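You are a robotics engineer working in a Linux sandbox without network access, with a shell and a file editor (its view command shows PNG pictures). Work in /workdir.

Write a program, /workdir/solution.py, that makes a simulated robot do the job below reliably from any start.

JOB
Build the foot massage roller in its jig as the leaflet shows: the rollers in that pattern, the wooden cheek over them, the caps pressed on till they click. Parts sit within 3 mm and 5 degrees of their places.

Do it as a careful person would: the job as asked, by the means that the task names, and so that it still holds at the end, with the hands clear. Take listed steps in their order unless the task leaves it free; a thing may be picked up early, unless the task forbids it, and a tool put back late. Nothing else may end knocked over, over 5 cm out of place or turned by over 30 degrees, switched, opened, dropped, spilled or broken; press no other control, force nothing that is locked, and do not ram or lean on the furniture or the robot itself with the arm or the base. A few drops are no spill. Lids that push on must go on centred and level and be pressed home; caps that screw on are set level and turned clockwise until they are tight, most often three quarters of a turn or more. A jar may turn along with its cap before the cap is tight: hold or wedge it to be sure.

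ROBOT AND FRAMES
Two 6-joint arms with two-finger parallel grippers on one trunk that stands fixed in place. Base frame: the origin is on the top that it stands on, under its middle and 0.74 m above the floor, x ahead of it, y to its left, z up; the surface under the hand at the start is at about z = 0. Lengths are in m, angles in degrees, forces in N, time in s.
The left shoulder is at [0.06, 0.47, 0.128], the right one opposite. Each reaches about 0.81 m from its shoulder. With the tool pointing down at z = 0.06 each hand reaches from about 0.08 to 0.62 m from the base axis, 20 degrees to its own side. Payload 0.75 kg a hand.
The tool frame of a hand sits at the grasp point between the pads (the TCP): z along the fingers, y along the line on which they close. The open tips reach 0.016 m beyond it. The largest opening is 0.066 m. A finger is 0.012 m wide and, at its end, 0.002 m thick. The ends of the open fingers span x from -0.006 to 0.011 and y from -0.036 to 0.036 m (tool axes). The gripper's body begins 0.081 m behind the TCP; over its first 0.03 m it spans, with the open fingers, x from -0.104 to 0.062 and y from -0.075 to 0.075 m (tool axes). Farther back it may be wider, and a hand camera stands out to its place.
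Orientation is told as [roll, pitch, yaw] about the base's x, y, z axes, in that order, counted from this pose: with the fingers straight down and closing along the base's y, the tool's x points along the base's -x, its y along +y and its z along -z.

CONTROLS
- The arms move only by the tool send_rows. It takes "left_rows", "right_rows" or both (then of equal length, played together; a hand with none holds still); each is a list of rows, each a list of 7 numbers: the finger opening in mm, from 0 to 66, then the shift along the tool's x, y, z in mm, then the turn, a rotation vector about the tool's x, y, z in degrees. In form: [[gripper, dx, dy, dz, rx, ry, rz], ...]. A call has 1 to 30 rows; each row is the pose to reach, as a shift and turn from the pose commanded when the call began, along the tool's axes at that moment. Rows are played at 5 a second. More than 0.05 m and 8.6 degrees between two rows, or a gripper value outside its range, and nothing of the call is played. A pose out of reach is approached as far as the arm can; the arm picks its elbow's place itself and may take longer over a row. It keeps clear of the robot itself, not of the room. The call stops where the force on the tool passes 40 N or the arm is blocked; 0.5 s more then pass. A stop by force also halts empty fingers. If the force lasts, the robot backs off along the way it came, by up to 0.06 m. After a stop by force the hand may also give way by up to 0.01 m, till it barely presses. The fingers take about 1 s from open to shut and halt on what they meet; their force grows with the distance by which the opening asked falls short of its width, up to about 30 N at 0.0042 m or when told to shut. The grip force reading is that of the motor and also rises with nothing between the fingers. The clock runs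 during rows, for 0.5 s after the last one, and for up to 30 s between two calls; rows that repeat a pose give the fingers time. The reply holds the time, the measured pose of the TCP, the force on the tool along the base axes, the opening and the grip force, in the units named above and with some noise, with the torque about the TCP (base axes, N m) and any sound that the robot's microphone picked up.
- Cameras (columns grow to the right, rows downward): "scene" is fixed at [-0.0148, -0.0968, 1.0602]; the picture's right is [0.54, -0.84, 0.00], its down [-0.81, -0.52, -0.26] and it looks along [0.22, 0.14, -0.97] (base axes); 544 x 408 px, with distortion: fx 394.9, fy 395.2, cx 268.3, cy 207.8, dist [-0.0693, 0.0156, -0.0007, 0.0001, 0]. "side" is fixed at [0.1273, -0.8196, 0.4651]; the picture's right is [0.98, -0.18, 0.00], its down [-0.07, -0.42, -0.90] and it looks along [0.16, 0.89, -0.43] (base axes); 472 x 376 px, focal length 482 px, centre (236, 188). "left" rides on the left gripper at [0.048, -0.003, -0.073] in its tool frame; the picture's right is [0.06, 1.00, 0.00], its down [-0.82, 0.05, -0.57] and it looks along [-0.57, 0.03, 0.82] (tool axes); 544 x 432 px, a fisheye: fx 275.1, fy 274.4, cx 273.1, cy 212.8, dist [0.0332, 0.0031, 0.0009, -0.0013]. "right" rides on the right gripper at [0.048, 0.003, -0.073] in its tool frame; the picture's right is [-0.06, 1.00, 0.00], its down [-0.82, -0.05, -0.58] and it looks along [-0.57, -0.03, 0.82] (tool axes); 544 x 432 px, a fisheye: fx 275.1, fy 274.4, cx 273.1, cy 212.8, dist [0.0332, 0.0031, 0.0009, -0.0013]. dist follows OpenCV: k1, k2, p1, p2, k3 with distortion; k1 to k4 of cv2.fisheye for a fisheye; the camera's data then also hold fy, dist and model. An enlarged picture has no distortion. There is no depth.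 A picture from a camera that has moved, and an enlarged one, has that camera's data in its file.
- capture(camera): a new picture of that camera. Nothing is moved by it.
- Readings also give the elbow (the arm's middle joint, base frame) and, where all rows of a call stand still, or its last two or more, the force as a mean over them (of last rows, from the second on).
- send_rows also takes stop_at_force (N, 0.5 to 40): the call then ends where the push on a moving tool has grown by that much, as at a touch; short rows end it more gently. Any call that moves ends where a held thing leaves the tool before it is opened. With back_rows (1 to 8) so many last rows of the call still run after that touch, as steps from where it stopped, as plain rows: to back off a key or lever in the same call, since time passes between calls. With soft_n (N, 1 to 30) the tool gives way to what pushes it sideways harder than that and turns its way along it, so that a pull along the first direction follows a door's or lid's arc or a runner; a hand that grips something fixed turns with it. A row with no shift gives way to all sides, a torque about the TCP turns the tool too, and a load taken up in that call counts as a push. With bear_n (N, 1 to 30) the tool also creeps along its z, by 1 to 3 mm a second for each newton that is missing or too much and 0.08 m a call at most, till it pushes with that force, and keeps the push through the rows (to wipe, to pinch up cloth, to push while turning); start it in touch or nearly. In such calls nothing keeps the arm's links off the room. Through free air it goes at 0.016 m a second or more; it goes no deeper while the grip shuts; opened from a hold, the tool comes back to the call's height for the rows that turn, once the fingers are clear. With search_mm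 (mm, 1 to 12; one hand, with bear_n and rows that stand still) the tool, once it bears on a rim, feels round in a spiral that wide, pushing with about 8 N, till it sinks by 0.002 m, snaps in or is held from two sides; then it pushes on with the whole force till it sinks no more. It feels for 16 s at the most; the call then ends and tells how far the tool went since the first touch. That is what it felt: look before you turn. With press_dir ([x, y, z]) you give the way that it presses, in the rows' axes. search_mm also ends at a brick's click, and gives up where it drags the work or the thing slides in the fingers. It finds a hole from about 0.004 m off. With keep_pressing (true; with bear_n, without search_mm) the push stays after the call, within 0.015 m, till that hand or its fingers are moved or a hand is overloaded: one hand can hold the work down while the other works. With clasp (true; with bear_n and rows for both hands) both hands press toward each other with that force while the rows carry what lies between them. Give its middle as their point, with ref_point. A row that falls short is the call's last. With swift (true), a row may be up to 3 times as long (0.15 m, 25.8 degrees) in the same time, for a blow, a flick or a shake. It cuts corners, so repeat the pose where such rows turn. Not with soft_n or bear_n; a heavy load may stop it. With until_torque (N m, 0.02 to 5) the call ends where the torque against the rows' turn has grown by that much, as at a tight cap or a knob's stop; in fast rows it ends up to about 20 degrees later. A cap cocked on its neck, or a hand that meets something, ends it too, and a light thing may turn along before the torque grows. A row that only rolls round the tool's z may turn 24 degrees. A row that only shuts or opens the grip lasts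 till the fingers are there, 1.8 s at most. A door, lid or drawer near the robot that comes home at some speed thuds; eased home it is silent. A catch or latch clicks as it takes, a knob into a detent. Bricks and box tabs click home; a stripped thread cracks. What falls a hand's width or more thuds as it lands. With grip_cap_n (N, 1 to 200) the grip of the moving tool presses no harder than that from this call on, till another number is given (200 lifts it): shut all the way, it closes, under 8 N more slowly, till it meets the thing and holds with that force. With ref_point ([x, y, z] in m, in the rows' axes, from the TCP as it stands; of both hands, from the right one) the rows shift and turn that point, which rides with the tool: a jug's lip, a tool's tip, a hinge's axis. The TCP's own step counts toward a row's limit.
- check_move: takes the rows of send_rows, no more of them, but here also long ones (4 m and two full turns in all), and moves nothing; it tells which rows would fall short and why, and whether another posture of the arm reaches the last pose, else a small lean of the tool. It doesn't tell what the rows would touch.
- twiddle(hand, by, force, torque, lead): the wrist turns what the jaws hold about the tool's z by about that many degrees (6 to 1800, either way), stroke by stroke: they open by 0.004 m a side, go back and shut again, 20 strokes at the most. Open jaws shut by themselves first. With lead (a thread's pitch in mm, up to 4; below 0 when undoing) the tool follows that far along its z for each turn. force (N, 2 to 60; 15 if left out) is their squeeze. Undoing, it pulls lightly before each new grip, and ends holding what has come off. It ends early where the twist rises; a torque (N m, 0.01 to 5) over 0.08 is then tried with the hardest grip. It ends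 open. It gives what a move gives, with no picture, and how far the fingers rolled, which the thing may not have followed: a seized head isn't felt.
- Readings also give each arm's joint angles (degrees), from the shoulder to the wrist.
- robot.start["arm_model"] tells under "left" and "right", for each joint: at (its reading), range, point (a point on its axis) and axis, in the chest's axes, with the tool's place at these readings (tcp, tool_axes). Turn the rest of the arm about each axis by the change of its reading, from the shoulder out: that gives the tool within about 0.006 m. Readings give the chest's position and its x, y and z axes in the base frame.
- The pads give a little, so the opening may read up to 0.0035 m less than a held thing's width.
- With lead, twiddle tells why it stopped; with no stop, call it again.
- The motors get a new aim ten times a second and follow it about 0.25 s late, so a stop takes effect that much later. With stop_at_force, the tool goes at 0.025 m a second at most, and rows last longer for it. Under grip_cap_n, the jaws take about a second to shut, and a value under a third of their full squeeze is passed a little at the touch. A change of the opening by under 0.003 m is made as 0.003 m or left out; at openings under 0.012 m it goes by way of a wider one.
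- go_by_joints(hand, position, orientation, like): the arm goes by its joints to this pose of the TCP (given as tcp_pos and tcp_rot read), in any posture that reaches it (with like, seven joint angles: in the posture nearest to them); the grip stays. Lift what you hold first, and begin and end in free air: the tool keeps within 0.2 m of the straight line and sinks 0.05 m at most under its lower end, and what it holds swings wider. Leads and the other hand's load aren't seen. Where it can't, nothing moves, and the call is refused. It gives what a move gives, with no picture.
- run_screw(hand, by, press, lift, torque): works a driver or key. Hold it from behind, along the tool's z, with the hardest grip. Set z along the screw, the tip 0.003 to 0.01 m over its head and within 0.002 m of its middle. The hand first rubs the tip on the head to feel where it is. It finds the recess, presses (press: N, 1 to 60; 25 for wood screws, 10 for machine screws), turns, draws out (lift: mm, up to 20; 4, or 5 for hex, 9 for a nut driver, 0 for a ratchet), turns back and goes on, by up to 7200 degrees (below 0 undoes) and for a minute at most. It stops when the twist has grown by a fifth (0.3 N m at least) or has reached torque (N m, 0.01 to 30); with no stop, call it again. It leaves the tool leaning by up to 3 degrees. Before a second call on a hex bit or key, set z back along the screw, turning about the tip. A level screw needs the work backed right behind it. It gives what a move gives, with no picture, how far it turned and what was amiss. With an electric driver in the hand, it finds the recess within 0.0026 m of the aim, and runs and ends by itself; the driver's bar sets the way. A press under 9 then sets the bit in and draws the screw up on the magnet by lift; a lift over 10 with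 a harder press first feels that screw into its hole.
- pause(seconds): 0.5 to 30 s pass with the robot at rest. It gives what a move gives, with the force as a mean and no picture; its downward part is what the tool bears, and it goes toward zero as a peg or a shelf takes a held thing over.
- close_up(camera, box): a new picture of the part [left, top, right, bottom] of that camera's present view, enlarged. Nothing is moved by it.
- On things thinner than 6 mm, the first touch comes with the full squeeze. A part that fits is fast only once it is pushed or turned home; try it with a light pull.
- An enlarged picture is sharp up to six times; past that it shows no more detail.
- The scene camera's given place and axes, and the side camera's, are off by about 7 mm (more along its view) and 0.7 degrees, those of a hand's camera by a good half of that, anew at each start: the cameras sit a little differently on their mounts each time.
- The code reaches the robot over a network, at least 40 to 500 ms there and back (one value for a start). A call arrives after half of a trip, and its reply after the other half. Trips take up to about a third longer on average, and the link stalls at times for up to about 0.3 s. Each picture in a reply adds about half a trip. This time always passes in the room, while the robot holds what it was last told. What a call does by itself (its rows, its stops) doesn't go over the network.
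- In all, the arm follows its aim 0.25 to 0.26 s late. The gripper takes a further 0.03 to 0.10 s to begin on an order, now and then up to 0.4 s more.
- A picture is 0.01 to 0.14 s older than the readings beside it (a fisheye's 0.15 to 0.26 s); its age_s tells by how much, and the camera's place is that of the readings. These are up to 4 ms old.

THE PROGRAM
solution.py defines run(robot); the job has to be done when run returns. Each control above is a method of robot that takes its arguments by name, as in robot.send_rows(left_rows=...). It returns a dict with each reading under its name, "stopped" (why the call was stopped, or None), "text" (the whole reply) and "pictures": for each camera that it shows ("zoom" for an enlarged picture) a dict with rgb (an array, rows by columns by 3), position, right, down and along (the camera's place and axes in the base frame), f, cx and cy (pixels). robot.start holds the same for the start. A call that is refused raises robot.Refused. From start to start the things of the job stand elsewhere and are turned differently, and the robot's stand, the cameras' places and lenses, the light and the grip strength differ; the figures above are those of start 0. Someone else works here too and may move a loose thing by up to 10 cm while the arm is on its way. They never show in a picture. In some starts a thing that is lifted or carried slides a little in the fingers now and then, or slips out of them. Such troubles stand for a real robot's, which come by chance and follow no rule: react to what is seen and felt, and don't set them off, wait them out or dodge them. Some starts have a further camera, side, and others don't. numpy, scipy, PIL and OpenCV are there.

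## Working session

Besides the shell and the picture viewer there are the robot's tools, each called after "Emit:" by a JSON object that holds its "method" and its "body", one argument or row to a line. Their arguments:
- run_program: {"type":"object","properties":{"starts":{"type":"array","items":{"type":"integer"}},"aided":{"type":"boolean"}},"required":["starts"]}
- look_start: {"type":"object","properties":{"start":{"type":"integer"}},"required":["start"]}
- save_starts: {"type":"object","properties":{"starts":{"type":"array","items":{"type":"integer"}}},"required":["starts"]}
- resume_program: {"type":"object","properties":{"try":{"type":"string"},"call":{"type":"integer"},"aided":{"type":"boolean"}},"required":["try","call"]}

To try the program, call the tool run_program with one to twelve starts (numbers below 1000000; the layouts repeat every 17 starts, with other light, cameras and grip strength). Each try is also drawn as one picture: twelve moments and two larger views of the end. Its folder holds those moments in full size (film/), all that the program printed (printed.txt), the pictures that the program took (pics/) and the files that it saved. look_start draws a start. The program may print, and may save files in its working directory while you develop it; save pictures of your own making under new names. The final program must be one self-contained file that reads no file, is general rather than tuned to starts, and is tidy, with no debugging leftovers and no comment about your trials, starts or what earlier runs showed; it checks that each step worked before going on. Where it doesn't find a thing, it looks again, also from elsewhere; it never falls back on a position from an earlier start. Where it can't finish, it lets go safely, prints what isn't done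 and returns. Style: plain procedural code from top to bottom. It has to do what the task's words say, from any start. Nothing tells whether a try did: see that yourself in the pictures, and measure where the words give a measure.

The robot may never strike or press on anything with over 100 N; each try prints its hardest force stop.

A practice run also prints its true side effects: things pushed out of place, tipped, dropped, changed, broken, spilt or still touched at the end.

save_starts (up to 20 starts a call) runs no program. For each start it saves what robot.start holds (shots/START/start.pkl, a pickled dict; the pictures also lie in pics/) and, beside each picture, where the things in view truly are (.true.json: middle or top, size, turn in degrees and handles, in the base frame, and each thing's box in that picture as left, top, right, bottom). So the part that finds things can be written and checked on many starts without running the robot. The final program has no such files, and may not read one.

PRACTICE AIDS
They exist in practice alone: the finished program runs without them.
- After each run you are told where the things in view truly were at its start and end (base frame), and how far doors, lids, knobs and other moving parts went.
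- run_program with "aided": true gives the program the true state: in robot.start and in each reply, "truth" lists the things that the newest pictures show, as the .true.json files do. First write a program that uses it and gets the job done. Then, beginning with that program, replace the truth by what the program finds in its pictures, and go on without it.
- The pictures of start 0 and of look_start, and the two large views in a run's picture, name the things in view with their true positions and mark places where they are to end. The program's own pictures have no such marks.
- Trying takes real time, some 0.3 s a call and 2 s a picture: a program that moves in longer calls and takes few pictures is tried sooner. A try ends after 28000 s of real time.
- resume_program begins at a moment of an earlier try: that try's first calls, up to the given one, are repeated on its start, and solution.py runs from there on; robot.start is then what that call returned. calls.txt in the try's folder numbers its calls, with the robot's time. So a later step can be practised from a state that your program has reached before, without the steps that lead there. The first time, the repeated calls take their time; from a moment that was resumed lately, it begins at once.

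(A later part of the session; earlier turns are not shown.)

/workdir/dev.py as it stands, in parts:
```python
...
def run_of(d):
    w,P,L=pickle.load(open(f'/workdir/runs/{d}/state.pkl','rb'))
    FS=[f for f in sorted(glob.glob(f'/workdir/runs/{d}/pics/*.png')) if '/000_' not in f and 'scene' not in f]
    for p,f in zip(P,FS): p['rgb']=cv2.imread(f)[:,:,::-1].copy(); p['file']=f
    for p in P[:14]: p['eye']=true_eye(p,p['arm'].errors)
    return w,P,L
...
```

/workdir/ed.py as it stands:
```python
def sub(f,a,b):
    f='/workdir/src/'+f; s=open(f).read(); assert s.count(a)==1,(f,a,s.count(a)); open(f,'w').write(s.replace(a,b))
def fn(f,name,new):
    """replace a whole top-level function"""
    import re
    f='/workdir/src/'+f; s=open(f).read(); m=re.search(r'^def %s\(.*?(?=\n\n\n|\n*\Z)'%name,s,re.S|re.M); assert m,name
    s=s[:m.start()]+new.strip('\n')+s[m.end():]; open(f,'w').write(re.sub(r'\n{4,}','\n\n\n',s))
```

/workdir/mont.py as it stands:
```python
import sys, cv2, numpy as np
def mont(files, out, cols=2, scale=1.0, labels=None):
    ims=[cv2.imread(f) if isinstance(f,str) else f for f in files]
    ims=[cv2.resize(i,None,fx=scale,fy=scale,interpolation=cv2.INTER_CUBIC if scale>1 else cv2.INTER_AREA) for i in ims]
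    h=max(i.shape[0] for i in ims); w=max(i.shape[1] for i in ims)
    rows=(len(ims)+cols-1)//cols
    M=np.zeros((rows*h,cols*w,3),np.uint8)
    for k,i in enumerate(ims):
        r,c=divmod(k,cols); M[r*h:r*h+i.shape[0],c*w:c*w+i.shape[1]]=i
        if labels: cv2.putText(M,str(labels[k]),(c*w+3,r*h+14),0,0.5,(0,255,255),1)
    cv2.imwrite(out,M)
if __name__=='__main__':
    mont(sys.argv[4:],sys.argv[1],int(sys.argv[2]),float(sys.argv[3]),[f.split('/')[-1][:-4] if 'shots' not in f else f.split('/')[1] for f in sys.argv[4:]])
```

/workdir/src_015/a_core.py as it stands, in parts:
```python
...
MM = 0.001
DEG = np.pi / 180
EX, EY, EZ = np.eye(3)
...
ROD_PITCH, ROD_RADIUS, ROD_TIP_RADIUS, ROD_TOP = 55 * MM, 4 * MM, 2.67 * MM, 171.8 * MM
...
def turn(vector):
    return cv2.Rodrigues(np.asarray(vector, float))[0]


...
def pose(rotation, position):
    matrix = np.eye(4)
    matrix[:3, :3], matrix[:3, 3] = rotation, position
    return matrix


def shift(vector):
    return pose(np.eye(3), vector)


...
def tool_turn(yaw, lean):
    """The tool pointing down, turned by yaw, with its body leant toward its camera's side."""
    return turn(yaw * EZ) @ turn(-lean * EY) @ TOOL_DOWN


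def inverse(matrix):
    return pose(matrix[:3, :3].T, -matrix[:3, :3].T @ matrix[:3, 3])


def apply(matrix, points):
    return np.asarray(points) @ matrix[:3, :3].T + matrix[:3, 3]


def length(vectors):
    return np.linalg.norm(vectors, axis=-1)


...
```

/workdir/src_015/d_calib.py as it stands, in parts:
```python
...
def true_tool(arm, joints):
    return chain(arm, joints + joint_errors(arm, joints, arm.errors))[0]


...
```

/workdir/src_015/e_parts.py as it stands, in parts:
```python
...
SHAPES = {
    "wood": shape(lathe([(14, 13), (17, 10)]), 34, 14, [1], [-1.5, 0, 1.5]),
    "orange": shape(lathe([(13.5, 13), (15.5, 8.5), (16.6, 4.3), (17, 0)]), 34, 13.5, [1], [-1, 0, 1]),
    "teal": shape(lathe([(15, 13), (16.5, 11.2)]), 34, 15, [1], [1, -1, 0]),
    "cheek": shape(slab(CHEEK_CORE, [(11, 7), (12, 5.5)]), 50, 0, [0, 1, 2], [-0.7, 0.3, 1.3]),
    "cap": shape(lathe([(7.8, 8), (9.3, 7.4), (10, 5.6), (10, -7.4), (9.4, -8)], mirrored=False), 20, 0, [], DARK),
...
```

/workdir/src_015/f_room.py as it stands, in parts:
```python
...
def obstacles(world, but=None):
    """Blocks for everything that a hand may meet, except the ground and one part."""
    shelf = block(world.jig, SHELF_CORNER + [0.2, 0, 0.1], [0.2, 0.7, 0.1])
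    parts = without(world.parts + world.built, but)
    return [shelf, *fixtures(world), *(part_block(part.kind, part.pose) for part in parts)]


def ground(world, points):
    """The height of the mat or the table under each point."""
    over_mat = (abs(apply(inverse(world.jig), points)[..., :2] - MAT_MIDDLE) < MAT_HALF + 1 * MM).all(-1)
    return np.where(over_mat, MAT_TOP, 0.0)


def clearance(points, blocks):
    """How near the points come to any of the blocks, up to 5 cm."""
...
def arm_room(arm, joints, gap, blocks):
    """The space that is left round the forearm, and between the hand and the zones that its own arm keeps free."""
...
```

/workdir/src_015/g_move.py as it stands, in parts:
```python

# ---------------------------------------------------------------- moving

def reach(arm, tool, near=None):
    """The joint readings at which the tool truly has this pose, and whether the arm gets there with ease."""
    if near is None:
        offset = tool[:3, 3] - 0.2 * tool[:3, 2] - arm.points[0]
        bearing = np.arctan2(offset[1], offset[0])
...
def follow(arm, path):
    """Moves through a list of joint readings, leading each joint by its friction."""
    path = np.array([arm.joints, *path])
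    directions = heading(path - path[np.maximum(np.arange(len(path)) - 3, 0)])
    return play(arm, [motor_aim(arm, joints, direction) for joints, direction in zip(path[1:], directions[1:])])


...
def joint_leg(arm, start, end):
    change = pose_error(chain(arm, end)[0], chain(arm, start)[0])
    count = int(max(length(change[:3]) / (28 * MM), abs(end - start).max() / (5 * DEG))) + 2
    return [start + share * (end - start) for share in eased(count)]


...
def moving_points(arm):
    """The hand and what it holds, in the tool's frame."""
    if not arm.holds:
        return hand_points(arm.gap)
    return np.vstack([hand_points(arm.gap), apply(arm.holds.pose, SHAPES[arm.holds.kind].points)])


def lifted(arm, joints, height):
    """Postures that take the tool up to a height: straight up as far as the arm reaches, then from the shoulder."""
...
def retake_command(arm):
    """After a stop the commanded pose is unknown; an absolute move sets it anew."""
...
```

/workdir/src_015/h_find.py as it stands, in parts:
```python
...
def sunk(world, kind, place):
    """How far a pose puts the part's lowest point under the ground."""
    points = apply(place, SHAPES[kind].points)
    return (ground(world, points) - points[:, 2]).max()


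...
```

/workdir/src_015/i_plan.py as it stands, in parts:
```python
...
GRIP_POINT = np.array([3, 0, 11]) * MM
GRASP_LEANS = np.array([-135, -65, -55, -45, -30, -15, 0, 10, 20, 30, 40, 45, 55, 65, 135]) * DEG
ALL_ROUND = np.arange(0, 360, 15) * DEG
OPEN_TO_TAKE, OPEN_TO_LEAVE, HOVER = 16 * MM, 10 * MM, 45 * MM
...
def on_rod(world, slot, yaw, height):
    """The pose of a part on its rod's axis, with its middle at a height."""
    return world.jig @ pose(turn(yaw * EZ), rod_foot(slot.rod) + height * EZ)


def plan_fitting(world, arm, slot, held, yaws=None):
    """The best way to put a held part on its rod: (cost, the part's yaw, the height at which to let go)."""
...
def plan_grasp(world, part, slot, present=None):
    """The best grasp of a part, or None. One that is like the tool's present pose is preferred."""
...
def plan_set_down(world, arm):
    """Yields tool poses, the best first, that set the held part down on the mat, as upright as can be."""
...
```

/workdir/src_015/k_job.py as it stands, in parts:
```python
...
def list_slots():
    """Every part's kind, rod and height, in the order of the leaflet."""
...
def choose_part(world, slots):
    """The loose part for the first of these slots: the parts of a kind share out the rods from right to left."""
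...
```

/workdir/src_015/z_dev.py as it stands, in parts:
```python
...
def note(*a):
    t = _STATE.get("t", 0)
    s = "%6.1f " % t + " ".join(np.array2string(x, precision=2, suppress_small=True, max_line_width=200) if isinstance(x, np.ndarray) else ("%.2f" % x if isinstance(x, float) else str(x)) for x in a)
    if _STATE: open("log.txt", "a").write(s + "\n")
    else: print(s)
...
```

View /workdir/v/a.png

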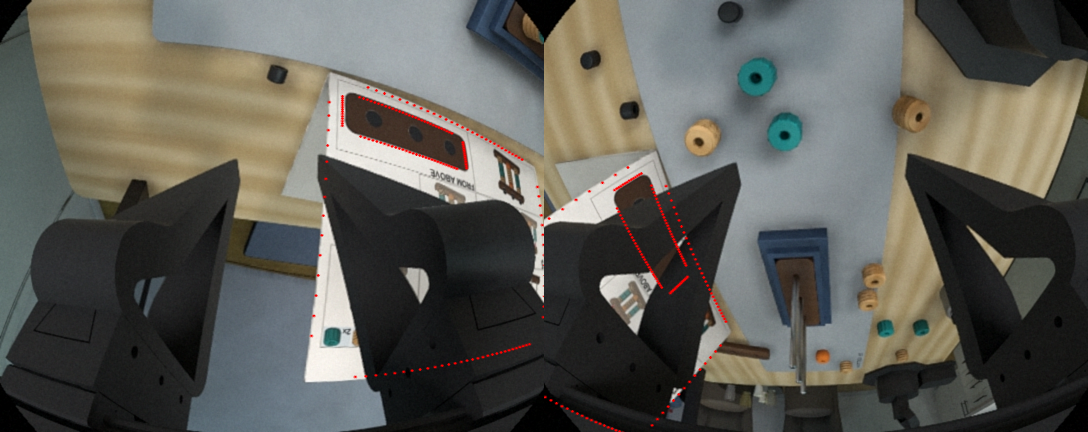

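View /workdir/runs/015_start218/film.png

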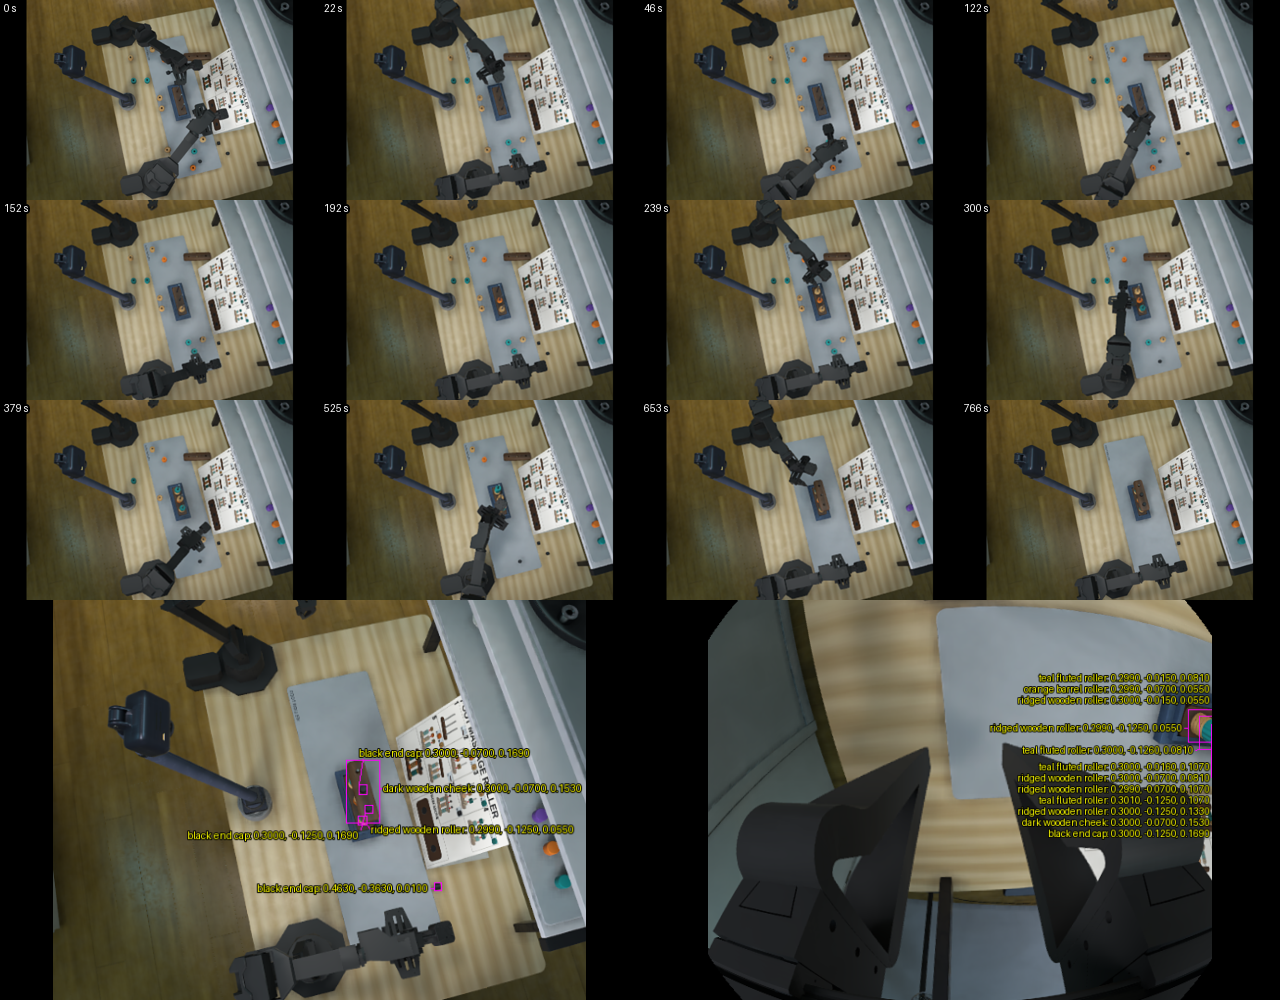

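```bash
cd /workdir && cat > t51.py <<'EOF'
from dev import *
def probe(d,side,j0,j1,held=None,gap=.066,built=0):
    w,P,L=run_of(d); arm=[a for a in w.arms if a.side==side][0]; w.parts=[]; w.built=w.built[:built]
    arm.joints=np.radians(j0); goal=np.radians(j1); arm.gap=gap
    arm.holds=SimpleNamespace(kind=held,pose=pose(tool_turn(0,0).T,[.003,0,.01])) if held else None
    blocks,points=obstacles(w),moving_points(arm)
    def space(j):
        T=true_tool(arm,j); pts=apply(T,points); ds=[clearance(pts,[b]) for b in blocks]
        return T[:3,3],min(ds),int(np.argmin(ds)),arm_room(arm,j,arm.gap,blocks)
    print(d,side,'start',space(arm.joints),'goal',space(goal))
    for h in (0.1,0.16,0.21,0.25,0.3,0.35):
        corners=lifted(arm,arm.joints,h)+lifted(arm,goal,h)[::-1]
        path=[j for a,b in zip(corners,corners[1:]) for j in joint_leg(arm,a,b)]
        sp=[space(j) for j in path]; i=np.argmin([min(s[1],s[3]) for s in sp])
        print('  ',h,len(corners),i,len(path),sp[i][0],'%.1f blk %d arm %.1f'%(sp[i][1]*1e3,sp[i][2],sp[i][3]*1e3))
if __name__=='__main__':
    probe('015_start213','right',[62.57,36.31,26.98,0.03,117.64,62.15],[-0.03,-29.95,113.81,0.01,96.18,-0.05])
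    probe('015_start217','right',[49.98,35.87,29.62,-4.58,115.55,50.17],[1.67,-29.37,113.38,-4.48,96.97,2.02])
    probe('015_start210','right',[97.5,-5.89,130.54,-1.5,45.79,8.38],[61.44,23.86,60.16,0.44,86.43,0.76],'wood',.034,9)
    probe('015_start212','right',[77.62,5.02,75.26,-23.78,69.67,39.69],[78.96,13.15,111.17,28.7,67.35,-119.97],None,.036,15)
    probe('015_start212','right',[110.6,4.16,123.99,-40.84,49.32,101.68],[66.11,31.44,52.56,2.81,66.15,-8.47],'cap',.02,15)
EOF
python3 t51.py; grep -v " pic " runs/015_start217/log.txt | sed -n 1,14p | cut -c1-180; awk '$1>745' runs/015_start212/log.txt | grep -v " pic " | cut -c1-170 | head -40
```

```text
015_start213 right start (array([ 0.284, -0.032,  0.272]), 0.05, 0, 0.022000000000000002) goal (array([ 0.262, -0.469,  0.252]), 0.05, 0, 0.022000000000000002)
   0.1 2 7 19 [ 0.37  -0.216  0.31 ] 0.0 blk 0 arm 22.0
   0.16 2 7 19 [ 0.37  -0.216  0.31 ] 0.0 blk 0 arm 22.0
   0.21 2 7 19 [ 0.37  -0.216  0.31 ] 0.0 blk 0 arm 22.0
   0.25 2 7 19 [ 0.37  -0.216  0.31 ] 0.0 blk 0 arm 22.0
   0.3 4 10 24 [ 0.363 -0.261  0.342] 2.9 blk 0 arm 22.0
   0.35 4 11 26 [ 0.35  -0.292  0.379] 20.6 blk 0 arm 22.0
015_start217 right start (array([ 0.389, -0.101,  0.265]), np.float64(0.042772070952789426), 0, 0.022000000000000002) goal (array([ 0.26, -0.47,  0.25]), 0.05, 0, 0.022000000000000002)
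   0.1 2 8 18 [ 0.39  -0.322  0.305] 2.6 blk 0 arm 22.0
   0.16 2 8 18 [ 0.39  -0.322  0.305] 2.6 blk 0 arm 22.0
   0.21 2 8 18 [ 0.39  -0.322  0.305] 2.6 blk 0 arm 22.0
   0.25 2 8 18 [ 0.39  -0.322  0.305] 2.6 blk 0 arm 22.0
   0.3 4 4 23 [ 0.387 -0.126  0.305] 0.0 blk 0 arm 22.0
   0.35 4 2 26 [ 0.376 -0.115  0.319] 0.0 blk 0 arm 22.0
015_start210 right start (array([ 0.022, -0.162,  0.066]), np.float64(0.022295228668479376), 5, 0.022000000000000002) goal (array([ 0.3  , -0.022,  0.215]), np.float64(0.017857128016418033), 6, 0.022000000000000002)
   0.1 3 5 18 [ 0.039 -0.136  0.114] -0.2 blk 5 arm 22.0
   0.16 3 7 18 [ 0.045 -0.132  0.174] -0.1 blk 5 arm 22.0
   0.21 3 9 20 [ 0.045 -0.133  0.218] 1.2 blk 5 arm 22.0
   0.25 4 11 25 [ 0.045 -0.133  0.258] 1.0 blk 5 arm 22.0
   0.3 5 5 31 [ 0.02  -0.138  0.197] -1.2 blk 5 arm 22.0
   0.35 5 6 36 [ 0.018 -0.127  0.223] -12.7 blk 5 arm 22.0
015_start212 right start (array([ 0.239, -0.025,  0.314]), 0.05, 0, 0.022000000000000002) goal (array([ 0.04 , -0.112,  0.067]), np.float64(0.023027291298624707), 5, 0.022000000000000002)
   0.1 3 22 36 [ 0.081 -0.087  0.124] -11.6 blk 5 arm 22.0
   0.16 3 21 37 [ 0.084 -0.089  0.174] -10.1 blk 5 arm 22.0
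   0.21 3 20 38 [ 0.086 -0.088  0.214] -8.3 blk 5 arm 22.0
   0.25 3 20 38 [ 0.079 -0.091  0.245] -8.8 blk 5 arm 22.0
   0.3 3 19 39 [ 0.08  -0.089  0.284] -9.4 blk 5 arm 22.0
   0.35 4 21 42 [ 0.074 -0.088  0.333] -11.0 blk 5 arm 22.0
015_start212 right start (array([ 0.037, -0.114,  0.067]), np.float64(0.02462887130963288), 5, 0.022000000000000002) goal (array([0.301, 0.081, 0.216]), np.float64(0.022010427000079852), 8, 0.022000000000000002)
   0.1 3 11 26 [ 0.09  -0.024  0.134] -38.6 blk 5 arm 8.8
   0.16 3 12 26 [ 0.083 -0.032  0.178] -36.2 blk 5 arm 17.3
   0.21 3 13 27 [ 0.074 -0.045  0.214] -34.2 blk 5 arm 22.0
   0.25 4 14 31 [ 0.079 -0.037  0.256] -35.8 blk 5 arm 22.0
   0.3 5 16 36 [ 0.085 -0.031  0.305] -32.6 blk 5 arm 22.0
   0.35 5 17 38 [ 0.076 -0.05   0.347] -24.6 blk 5 arm 22.0
   8.5 glimpse 0.86
  72.3 jig [301.84  31.82] -0.01 [0.87 0.58 0.73 0.77 0.74 0.69 0.71 0.67 0.65 0.87 0.83 0.79 0.77 0.81 0.67]
 122.4 no route [ 49.98  35.87  29.62  -4.58 115.55  50.17] [  1.67 -29.37 113.38  -4.48  96.97   2.02]
 122.4 no route [ 49.98  35.87  29.62  -4.58 115.55  50.17] [  1.67 -29.37 113.38  -4.48  96.97   2.02]
 122.4 no route [ 49.98  35.87  29.62  -4.58 115.55  50.17] [  1.67 -29.37 113.38  -4.48  96.97   2.02]
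 129.9 no route [ 49.98  35.87  29.62  -4.58 115.55  50.17] [  1.67 -29.37 113.38  -4.48  96.97   2.02]
 129.9 no route [ 49.98  35.87  29.62  -4.58 115.55  50.17] [  1.67 -29.37 113.38  -4.48  96.97   2.02]
 129.9 no route [ 49.98  35.87  29.62  -4.58 115.55  50.17] [  1.67 -29.37 113.38  -4.48  96.97   2.02]
 137.1 SLOT wood 0 55.00
 137.1 grasp right [ 281.4  -347.85   20.58] axis [0. 0. 1.] cost 0.89 held [-0.17  0.   -0.98] [ 29.4   -9.93 143.96  -2.06  37.03  -8.12]
 156.8 near 0.97 [ 282.97 -347.44   21.19] [0. 0. 1.]
 159.9 settled 0 [-0.31  0.37  0.38] 0.15
 161.1 gripped 31.70 32.60 [2.4  0.   7.67]
 162.6 fitting 1.12 drop 42.00 [ 62.26  24.48  63.74  -1.94  83.17 -12.61]
 747.1 not settled [-0.89  0.02  0.02] [ 0.02 -0.19  0.04  0.02  0.08  0.04 -0.01  0.19  0.07 -0.    0.04 -0.09]
 748.2 in hand 0.83 [0.28 0.29 0.01] [ 0.02 -0.06  0.  ] 18.80
 748.2 entered [ 0.5  -0.17 -8.12] [-1.3 -4.7  1.5]
 749.8 SOUND snap
 749.8 press 6 True [ 0.84 -0.49  1.76] [ 3.4  4.9 12.5]
 751.1 press 13 True [ 0.69 -0.52  1.8 ] [0.3 1.4 9. ]
 752.2 let go [301.07  27.61 184.46]
 758.6 in place 0.77 0.00 [-0.67 -0.42 -0.64]
 758.6 SLOT cap 2 168.80
 758.6 grasp right [  37.28 -112.33    7.58] axis [ 0. -0.  1.] cost 3.16 held [-0.5  -0.   -0.87] [  78.96   18.41  113.69   30.56   60.71 -124.49]
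 758.6 no route [ 77.62   5.02  75.26 -23.78  69.67  39.69] [  78.96   13.15  111.17   28.7    67.35 -119.97]
 758.6 gave up
 770.0 SLOT cap 2 168.80
 770.0 grasp right [  38.78 -114.05    7.46] axis [-0. -0.  1.] cost 3.45 held [-0.5  -0.   -0.87] [  78.58    9.75  127.54   42.22   41.82 -105.27]
 770.0 no route [101.84 -12.01 103.46  -9.71  78.19  39.46] [ 78.58   3.49 124.82  36.6   48.58 -97.07]
 770.0 gave up
 774.8 SLOT cap 2 168.80
 774.8 grasp right [  38.9  -114.21    7.44] axis [-0. -0.  1.] cost 3.72 held [-0.5   0.   -0.87] [110.42   9.06 128.61 -47.51  40.09 106.7 ]
 783.6 near 0.97 [  39.97 -112.78    6.52] [-0. -0.  1.]
 789.0 settled 2 [0.1  0.11 0.63] 0.64
 790.3 gripped 19.00 32.90 [ 4.11  0.   13.44]
 791.8 fitting 0.26 drop 0.00 [66.11 30.97 57.57  2.99 61.63 -8.91]
 791.8 no route [110.6    4.16 123.99 -40.84  49.32 101.68] [66.11 31.44 52.56  2.81 66.15 -8.47]
 791.8 fitting 0.26 drop 0.00 [66.11 30.97 57.57  2.99 61.63 -8.91]
 791.8 no route [110.6    4.16 123.99 -40.84  49.32 101.68] [66.11 31.44 52.56  2.81 66.15 -8.47]
 791.8 fitting 0.26 drop 0.00 [66.11 30.97 57.57  2.99 61.63 -8.91]
 791.8 no route [110.6    4.16 123.99 -40.84  49.32 101.68] [66.11 31.44 52.56  2.81 66.15 -8.47]
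 791.8 fitting 0.26 drop 0.00 [66.11 30.97 57.57  2.99 61.63 -8.91]
 791.8 no route [110.6    4.16 123.99 -40.84  49.32 101.68] [66.11 31.44 52.56  2.81 66.15 -8.47]
 791.8 set down [209.75  26.58  30.72] [ 77.52  24.59 101.06 -19.52  26.03  31.28] [-0.  0.  1.]
 791.8 no route [110.6    4.16 123.99 -40.84  49.32 101.68] [ 77.52  20.19  98.29 -16.29  32.95  27.52]
 791.8 set down [410.72 -55.18  30.72] [ 43.33  32.48  87.22  29.18  43.19 -65.71] [-0.  0.  1.]
 791.8 no route [110.6    4.16 123.99 -40.84  49.32 101.68] [ 43.33  28.68  84.34  26.15  49.   -61.21]
 791.8 set down [408.93 -94.77  30.72] [ 45.32  23.62 102.72  15.28  25.29 -28.01] [-0.  0.  1.]
 810.5 settled 0 [ 0.41 -0.04 -1.32] 0.20
 818.5 SLOT cap 2 168.80
 818.5 grasp right [409.57 -91.84  15.61] axis [-0. -0.  1.] cost 2.74 held [-0.5  -0.   -0.87] [ 42.75  24.8  101.07  26.61  30.03 -50.26]
 827.6 near 1.00 [410.65 -91.82  17.5 ] [-0. -0.  1.]
 830.9 settled 0 [1.06 0.93 0.68] 0.61
 832.2 gripped 18.60 33.60 [ 3.16  0.   13.92]
```

```bash
cd /workdir && python3 - <<'EOF'
from ed import *
fn('g_move.py','travel','''
def detours(arm, start, goal):
    """Yields lists of postures that lead from one to another: up, across and down, at first without drawing in."""
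    for draw_first, draw_last in ((0, 0), (1, 0), (0, 1), (1, 1)):
        for height in (0.1, 0.21, 0.3) if draw_first or draw_last else (0.1, 0.16, 0.21, 0.25, 0.3, 0.35):
            drawn_in = [np.r_[end[0], DRAWN_IN, end[5]] for end in [start] * draw_first + [goal] * draw_last]
            yield lifted(arm, start, height) + drawn_in + lifted(arm, goal, height)[::-1]


def plan_route(world, arm, goal):
    """The joint readings that take the arm to a posture with the most room to spare; None if all routes touch."""
    blocks, points, best = obstacles(world), moving_points(arm), (np.inf, None)

    def space(joints):
        place = true_tool(arm, joints)
        return place[:3, 3], min(clearance(apply(place, points), blocks), arm_room(arm, joints, arm.gap, blocks))

    ends = [space(arm.joints), space(goal)]
    for index, corners in enumerate(detours(arm, arm.joints, goal)):
        cost = index * 1 * MM
        if cost >= best[0]:
            break
        path = [joints for a, b in zip(corners, corners[1:]) for joints in joint_leg(arm, a, b)]
        for place, free in map(space, path):
            wanted = min(at_end - 2 * MM + 0.2 * length(place - end) for end, at_end in ends)
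            cost += np.inf if free < min(wanted - 6 * MM, 4 * MM) else max(0, min(wanted, 20 * MM) - free)
            if cost >= best[0]:
                break
        best = min(best, (cost, path), key=lambda route: route[0])
    return best[1]


def travel(world, arm, tool):
    """Takes the tool to a pose by a clear route. Returns whether it got there."""
    path = plan_route(world, arm, reach(arm, tool)[0])
    note("no route", arm.joints / DEG, reach(arm, tool)[0] / DEG) if path is None else None  # DEV
    arrived = path is not None and follow(arm, path)
    if arm.adrift and arrived:
        retake_command(arm)
    return arrived
''')
sub('g_move.py','''# ---------------------------------------------------------------- moving
''','''# ---------------------------------------------------------------- moving

# Shoulder, elbow, roll and wrist with the hand held high and near the arm's foot.
DRAWN_IN = np.array([-25, 112, 0, 90]) * DEG

''')
sub('i_plan.py','GRASP_LEANS = np.array([-135, -65, -55, -45, -30, -15, 0, 10, 20, 30, 40, 45, 55, 65, 135]) * DEG',
 'GRASP_LEANS = np.array([-135, -100, -80, -65, -55, -45, -30, -15, 0,\n                        10, 20, 30, 40, 45, 55, 65, 75, 85, 100, 135]) * DEG')
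EOF
cat > t52.py <<'EOF'
from dev import *
def probe(d,side,j0,j1,held=None,gap=.066,built=0):
    w,P,L=run_of(d); arm=[a for a in w.arms if a.side==side][0]; w.parts=[]; w.built=w.built[:built]
    arm.joints=np.radians(j0); goal=np.radians(j1); arm.gap=gap
    arm.holds=SimpleNamespace(kind=held,pose=pose(tool_turn(0,0).T,[.003,0,.01])) if held else None
    t0=time.time(); path=plan_route(w,arm,goal); t=time.time()-t0
    print(d,'%.1fs'%t,None if path is None else (len(path),min(clearance(apply(true_tool(arm,j),moving_points(arm)),obstacles(w)) for j in path)))
    return w,arm
w,arm=probe('015_start213','right',[62.57,36.31,26.98,0.03,117.64,62.15],[-0.03,-29.95,113.81,0.01,96.18,-0.05])
print(true_tool(arm,np.r_[0,DRAWN_IN,0]))
probe('015_start217','right',[49.98,35.87,29.62,-4.58,115.55,50.17],[1.67,-29.37,113.38,-4.48,96.97,2.02])
probe('015_start210','right',[97.5,-5.89,130.54,-1.5,45.79,8.38],[61.44,23.86,60.16,0.44,86.43,0.76],'wood',.034,9)
probe('015_start212','right',[77.62,5.02,75.26,-23.78,69.67,39.69],[78.96,13.15,111.17,28.7,67.35,-119.97],None,.036,15)
probe('015_start212','right',[110.6,4.16,123.99,-40.84,49.32,101.68],[66.11,31.44,52.56,2.81,66.15,-8.47],'cap',.02,15)
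w,P,L=run_of('015_start218'); w.failed_grasps=[]
S=list_slots()[-1]; part=choose_part(w,[S]); t0=time.time(); g=plan_grasp(w,part,S); ax=g.held[:3,2]
print(time.time()-t0,g.cost,np.degrees(np.arctan2(-ax[0],-ax[2])),np.degrees(reach(g.arm,g.tool)[0]))
EOF
python3 t52.py
```

```text
015_start213 0.2s (26, np.float64(0.020577126921447753))
[[-0.997 -0.037  0.065  0.299]
 [-0.037  0.999 -0.002 -0.469]
 [-0.065 -0.005 -0.998  0.243]
 [ 0.     0.     0.     1.   ]]
015_start217 0.2s (29, np.float64(0.017947668448603266))
015_start210 0.3s (26, np.float64(0.017857128016418033))
015_start212 0.5s (49, np.float64(0.019644577988334966))
015_start212 0.5s (41, np.float64(0.022010427000079852))
1.297447919845581 127.97796567970526 85.0 [  8.834  20.137 105.711  15.281  51.906   1.635]
```

```bash
cd /workdir && cat > t53.py <<'EOF'
from dev import *
import sys
seed=int(sys.argv[1]); rng=np.random.default_rng(seed); T0=time.time(); res=[]
W=[run_of(d)[0] for d in('015_start205','015_start208','015_start206','015_start207')]
BU=[list(w.built) for w in W]
while time.time()-T0<float(sys.argv[2]):
    k=rng.integers(4); w=W[k]; S=list_slots(); i=rng.choice([0,1,5,10,12,13,14,15]); s=S[i]; w.built=BU[k][:i]; w.parts=[]; w.failed_grasps=[]
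    xy=np.array([rng.uniform(0,.6),rng.uniform(-.5,.5)]); lying=s.kind!='cheek' and rng.random()<.4
    Rm=turn(rng.uniform(0,6.28)*EZ)@(turn(np.pi/2*EX) if lying else np.eye(3))
    T=pose(Rm,[*xy,0]); T[2,3]=sunk(w,s.kind,T)
    if clearance(apply(T,SHAPES[s.kind].points),obstacles(w))<.025 or min(length((T[:3,3]-a.points[1])[:2]) for a in w.arms)>.58: continue
    if np.ptp(ground(w,apply(T,SHAPES[s.kind].points)))>0: continue
    part=SimpleNamespace(kind=s.kind,pose=T,merit=1,distance=.2); w.parts=[part]
    for a in w.arms: a.holds=None; a.gap=.066; a.joints=np.r_[0,DRAWN_IN,0]
    g=plan_grasp(w,part,s); out='ok'
    if g is None: out='nograsp'
    else:
        a=g.arm; a.gap=SHAPES[s.kind].width+OPEN_TO_TAKE; hov=reach(a,g.hover)[0]
        if plan_route(w,a,hov) is None: out='noroute1'
        else:
            w.parts=[]; a.joints=hov; a.holds=SimpleNamespace(kind=s.kind,pose=g.held); a.gap=SHAPES[s.kind].width
            c,yaw,low=plan_fitting(w,a,s,g.held)
            if yaw is None:
                tool=next(plan_set_down(w,a),None)
                out='nosetdown' if tool is None else 'setdown%.0f'%np.degrees(np.arccos(min(1,(tool@g.held)[2,2]))) if plan_route(w,a,reach(a,shift(HOVER*EZ)@tool)[0]) is not None else 'noroute3'
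            elif plan_route(w,a,reach(a,on_rod(w,s,yaw,ROD_TOP+SHAPES[s.kind].half[2]+.022)@inverse(g.held))[0]) is None: out='noroute2'
    res.append((k,s.kind,lying,xy,T[:3,2],out))
    if out[:2]=='no': print(out,s.kind,'lying' if lying else 'up',xy,T[:2,2] if lying else T[:2,1] if s.kind=='cheek' else '','jig',w.jig[:2,3],'clear %.0f'%(1e3*clearance(apply(T,SHAPES[s.kind].points),obstacles(w,part))),flush=True)
from collections import Counter
print(sorted(Counter((r[1] if r[1] in('cap','cheek') else 'roller',bool(r[2]),r[5]) for r in res).items()))
EOF
(python3 t53.py 1 400 > v/o1.txt 2>&1 &); python3 t53.py 2 400 > v/o2.txt 2>&1; sleep 10; cat v/o1.txt v/o2.txt
```

```text
nograsp cheek up [ 0.57  -0.356] [0.32  0.947] jig [0.257 0.082] clear 42
nograsp cap lying [0.093 0.01 ] [-0.979  0.206] jig [ 0.249 -0.024] clear 30
noroute1 teal lying [0.495 0.246] [-0.939 -0.344] jig [ 0.249 -0.024] clear 50
noroute3 cap lying [0.107 0.127] [ 0.999 -0.042] jig [0.257 0.082] clear 50
[(('cap', False, 'ok'), 24), (('cap', True, 'nograsp'), 1), (('cap', True, 'noroute3'), 1), (('cap', True, 'ok'), 10), (('cap', True, 'setdown20'), 1), (('cap', True, 'setdown30'), 1), (('cap', True, 'setdown35'), 1), (('cap', True, 'setdown40'), 1), (('cap', True, 'setdown50'), 3), (('cap', True, 'setdown55'), 2), (('cheek', False, 'nograsp'), 1), (('cheek', False, 'ok'), 6), (('roller', False, 'ok'), 28), (('roller', True, 'noroute1'), 1), (('roller', True, 'ok'), 26), (('roller', True, 'setdown10'), 1)]
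noroute1 cap lying [ 0.535 -0.259] [0.635 0.772] jig [0.257 0.082] clear 50
[(('cap', False, 'ok'), 24), (('cap', True, 'noroute1'), 1), (('cap', True, 'ok'), 12), (('cap', True, 'setdown30'), 1), (('cap', True, 'setdown35'), 1), (('cap', True, 'setdown40'), 1), (('cap', True, 'setdown50'), 1), (('cheek', False, 'ok'), 5), (('roller', False, 'ok'), 30), (('roller', True, 'ok'), 20), (('roller', True, 'setdown10'), 3), (('roller', True, 'setdown20'), 2)]
```

```bash
cd /workdir && for s in 205 210 214 217; do echo "== $s"; grep -v " pic " runs/015_start$s/log.txt | grep -B2 -A3 "gave up" | cut -c1-130; done; echo; grep -v " pic " runs/015_start213/log.txt | awk '/SLOT/{if(n>1)print buf; buf="";n=0} /fitting/{n++} {buf=buf"\n"substr($0,1,150)} END{if(n>1)print buf}'; cat runs/015_*/log.txt | grep "not settled" | cut -c1-50 | tr '\n' ';'
```

```text
== 205
 495.2 grasp right [ 113.47 -175.96   19.09] axis [ 0.11 -0.11  0.99] cost 0.27 held [-0.  0. -1.] [ 75.46   0.75 131.62  11.35  4
 516.6 near 0.55 [ 115.26 -177.64   23.57] [-0.95  0.3   0.01]
 516.6 gave up
 526.3 SLOT wood 0 133.00
 526.3 grasp right [ 114.56 -176.69   21.  ] axis [-0.4  -0.03  0.92] cost 0.54 held [-0.17 -0.   -0.98] [ 89.98   2.18 130.43 -17
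 537.2 near 0.98 [ 115.5  -176.4    18.95] [-0.43  0.01  0.9 ]
== 210
 736.2 grasp right [ 196.51 -361.52   15.79] axis [-0. -0.  1.] cost 2.34 held [-0.34 -0.   -0.94] [ 57.5  -12.58 148.87 -19.5   5
 753.3 near 0.10 [ 183.02 -358.46   15.79] [-0. -0.  1.]
 753.3 gave up
 765.3 SLOT cap 0 168.80
 765.3 grasp right [ 251.51 -355.98   15.13] axis [0. 0. 1.] cost 1.87 held [-0.34 -0.   -0.94] [ 30.7  -22.62 157.58  -0.35  24.9
 773.0 near 0.98 [ 250.52 -355.68   16.77] [ 0. -0.  1.]
== 214
 285.8 grasp right [205.02 -99.26  19.5 ] axis [-0. -0.  1.] cost 0.16 held [-0.17 -0.   -0.98] [ 69.15  13.59 114.21  -0.82  41.8
 304.4 near 0.17 [ 188.99 -102.56   25.43] [ 1.   -0.01 -0.02]
 304.4 gave up
 312.1 SLOT teal 0 81.00
 312.1 grasp right [381.31 -92.86  19.92] axis [-0.  0.  1.] cost 0.48 held [-0.17 -0.   -0.98] [ 54.16  32.71  82.51 -12.71  61.4
 323.2 near 0.93 [381.33 -91.72  22.5 ] [-0.  0.  1.]
== 217
 224.4 grasp left [393.94 201.28  21.  ] axis [0. 0. 1.] cost 0.88 held [-0.17 -0.   -0.98] [ 39.32  18.05 106.65  -0.81  45.94   
 242.2 near 0.06 [386.87 208.83  21.06] [-0.  0.  1.]
 242.2 gave up
 262.6 SLOT wood 2 55.00
 262.6 grasp left [322.04 174.51  21.11] axis [0. 0. 1.] cost 2.12 held [-0.5   0.   -0.87] [ 34.64  13.36 119.81  42.73  43.71 -9
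 275.0 near 1.00 [323.21 174.33  21.91] [ 0. -0.  1.]


 339.4 SLOT teal 2 81.00
 339.4 grasp left [214.2  -81.79  20.34] axis [ 0. -0.  1.] cost 1.44 held [-0.5  -0.   -0.87] [ 83.9   38.99  75.77 -32.36  50.12  71.6 ]
 364.5 near 0.97 [214.18 -80.92  21.65] [-0.  0.  1.]
 368.1 settled 0 [0.4  0.13 0.48] 0.10
 369.5 gripped 31.10 32.90 [1.17 0.   8.42]
 371.1 fitting 0.02 drop 0.00 [65.51 15.59 81.92 -3.85 50.72  4.93]
 378.4 in hand 0.81 [-1.05 -0.07  0.35] [ 0.27 -0.18 -0.02] 30.20
 382.7 settled 2 [0.   0.73 0.79] 0.19
 385.9 not settled [ -2.27  -0.14 -12.77] [ 0.04 -0.    0.1  -0.02  0.03  0.04  0.04  0.22  0.08  0.01 -0.   -0.06]
 387.1 in hand 0.80 [0.1  0.28 0.18] [ 0.2   0.86 -0.02] 30.20
 387.1 entered [ 2.43  0.14 -1.56] [-0.7  4.3 14.1]
 389.4 fitting 0.02 drop 0.00 [65.63 15.5  82.03 -4.24 50.91  5.24]
 392.2 in hand 0.80 [-0.05 -0.04  0.31] [ 0.18  0.76 -0.01] 30.20
 395.6 settled 1 [ 0.37 -0.03  1.99] 0.37
 398.9 in hand 0.80 [ 0.1   0.14 -0.2 ] [ 0.13  0.21 -0.01] 30.20
 398.9 entered [  0.17   0.83 -16.75] [-0.2  0.1  3.5]
 402.3 let go [298.28  -9.22  90.54]
 410.1 in place 0.86 0.00 [-0.77  0.48  0.63]
 223.5 not settled [ 0.04 -0.46  2.1 ] [-0.01 -0.0; 309.0 not settled [-0.1  -0.26 -0.53] [ 0.    0. ; 694.7 not settled [-0.24  1.44 -0.97] [-0.   -0.2; 746.1 not settled [-0.38 -1.05 -1.46] [ 0.01 -0.0; 895.0 not settled [ 0.02 -0.78 -6.32] [ 0.01  0.0; 140.9 not settled [ 0.5   0.06 -0.73] [-0.    0.0; 131.4 not settled [-0.04  0.37 -2.25] [ 0.01  0.0; 472.8 not settled [ -0.75   0.5  -13.1 ] [ 0.04  ; 607.4 not settled [-0.43 -0.14  2.88] [ 0.02 -0.0; 725.9 not settled [-0.45 -0.67  1.15] [ 0.02 -0.0; 836.0 not settled [-0.27  0.54 -0.2 ] [ 0.04  0.0; 886.2 not settled [-0.36  0.04 -0.56] [ 0.06  0.0; 457.1 not settled [ 0.34 -0.94  0.47] [-0.01  0.0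; 747.1 not settled [-0.89  0.02  0.02] [ 0.02 -0.1; 385.9 not settled [ -2.27  -0.14 -12.77] [ 0.04 -; 877.8 not settled [-0.56 -0.05 -0.36] [ 0.02 -0.1; 886.4 not settled [-0.45 -0.03 -0.28] [-0.   -0.1; 201.7 not settled [-0.86  0.31 -1.35] [ 0.01 -0.0; 375.2 not settled [-0.2  -0.68  1.96] [ 0.01 -0.1; 489.0 not settled [0.26 0.57 0.88] [ 0.01 -0.01 -; 148.1 not settled [ 0.01  0.28 -0.58] [ 0.   -0.0; 886.5 not settled [-0.37 -0.05  0.07] [ 0.   -0.0;
```

```bash
cd /workdir && python3 - <<'EOF'
import glob,re,numpy as np
np.set_printoptions(precision=2,suppress=True,linewidth=200)
D={}
num=lambda s:[float(x) for x in re.findall(r'-?\d+\.?\d*|nan',s)]
for f in sorted(glob.glob('runs/015_*/log.txt')):
    kind=None; nh=0
    for l in open(f):
        w=l.split(); t=w[0]; r=l.strip()[len(t):].strip()
        if r.startswith('SLOT'): kind=w[2] if w[2] in('cap','cheek') else 'roller'; nh=0
        for key in('near','in place','entered','in hand','gripped'):
            if r.startswith(key):
                v=num(r[len(key):]); 
                if key=='in hand': nh+=1; key+=str(min(nh,2))
                D.setdefault((kind,key),[]).append((v,f[9:17],t))
for (kind,key),v in sorted(D.items()):
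    if key=='entered':
        x=np.array([np.hypot(*a[0][:2]) for a in v]); print(kind,key,len(v),np.percentile(x,[50,90,99,100]),'z',np.percentile([a[0][2] for a in v],[0,50,90,100]))
    elif key=='gripped': print(kind,key,np.percentile([a[0][0] for a in v],[0,5,50,100]))
    else:
        x=np.array([a[0][0] for a in v]); o=np.argsort(x)[:4]; print(kind,key,len(v),np.percentile(x,[10,50]),[(v[i][0][0],v[i][1][-3:],v[i][2]) for i in o])
        if key.startswith('in hand'):
            c=np.array([a[0][1:7] for a in v]); print('     change max',np.nanmax(abs(c),0),'rms',np.sqrt(np.nanmean(c**2,0)))
EOF
```

```text
cap entered 35 [0.49 0.91 1.01 1.03] z [-8.62 -7.86 -6.7  -5.74]
cap gripped [18.4 18.5 18.7 19.3]
cap in hand1 35 [0.9  0.95] [(0.88, '205', '708.6'), (0.88, '213', '826.5'), (0.88, '220', '828.1'), (0.89, '217', '826.4')]
     change max [2.29 1.86 4.69 0.56 4.03 0.06] rms [0.76 0.69 1.53 0.19 0.89 0.01]
cap in hand2 35 [0.79 0.86] [(0.73, '219', '692.9'), (0.74, '205', '713.9'), (0.77, '213', '879.1'), (0.78, '206', '824.9')]
     change max [ 1.1   0.57  1.05  0.34 10.18  0.02] rms [0.3  0.25 0.36 0.14 2.06 0.01]
cap in place 35 [0.69 0.74] [(0.64, '208', '879.9'), (0.68, '206', '757.5'), (0.68, '208', '921.9'), (0.68, '206', '835.3')]
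cap near 40 [0.89 0.97] [(0.1, '210', '753.3'), (0.86, '208', '848.5'), (0.86, '219', '671.4'), (0.88, '217', '796.4')]
cheek entered 12 [0.94 1.65 1.99 2.03] z [-16.7  -14.41 -13.11 -11.56]
cheek gripped [49.   49.11 49.3  49.5 ]
cheek in hand1 12 [0.7  0.77] [(0.68, '206', '689.4'), (0.7, '208', '699.7'), (0.7, '213', '729.8'), (0.7, '217', '728.2')]
     change max [1.91 1.39 2.41 0.7  1.02 0.3 ] rms [1.02 0.91 1.1  0.26 0.35 0.13]
cheek in hand2 12 [0.61 0.73] [(0.59, '217', '732.9'), (0.6, '207', '748.8'), (0.7, '212', '658.6'), (0.71, '206', '695.9')]
     change max [2.09 0.31 1.01 0.56 1.47 0.09] rms [0.95 0.2  0.45 0.2  0.56 0.05]
cheek in place 12 [0.65 0.73] [(0.64, '206', '709.6'), (0.65, '205', '683.5'), (0.69, '219', '613.0'), (0.7, '208', '715.2')]
cheek near 12 [0.88 0.94] [(0.84, '206', '670.9'), (0.88, '208', '684.0'), (0.92, '217', '715.0'), (0.93, '219', '581.2')]
roller entered 145 [0.63 1.06 1.35 2.43] z [-18.7  -14.72 -12.89  -1.56]
roller gripped [29.9 30.  32.  32.6]
roller in hand1 144 [0.83 0.91] [(0.76, '206', '649.6'), (0.8, '208', '528.9'), (0.8, '212', '319.7'), (0.81, '206', '610.7')]
     change max [2.52 2.12 4.85 0.73 3.73 0.04] rms [0.76 0.8  1.48 0.24 0.64 0.01]
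roller in hand2 146 [0.83 0.91] [(0.74, '208', '435.1'), (0.76, '208', '388.1'), (0.77, '206', '616.8'), (0.8, '208', '534.2')]
     change max [2.06 0.55 1.92 1.38 7.7  0.07] rms [0.31 0.21 0.3  0.23 1.46 0.01]
roller in place 144 [0.62 0.81] [(0.53, '208', '346.7'), (0.55, '217', '406.5'), (0.56, '219', '461.4'), (0.58, '210', '433.1')]
roller near 148 [0.77 0.97] [(0.06, '217', '242.2'), (0.17, '214', '304.4'), (0.55, '205', '516.6'), (0.73, '208', '364.3')]
```

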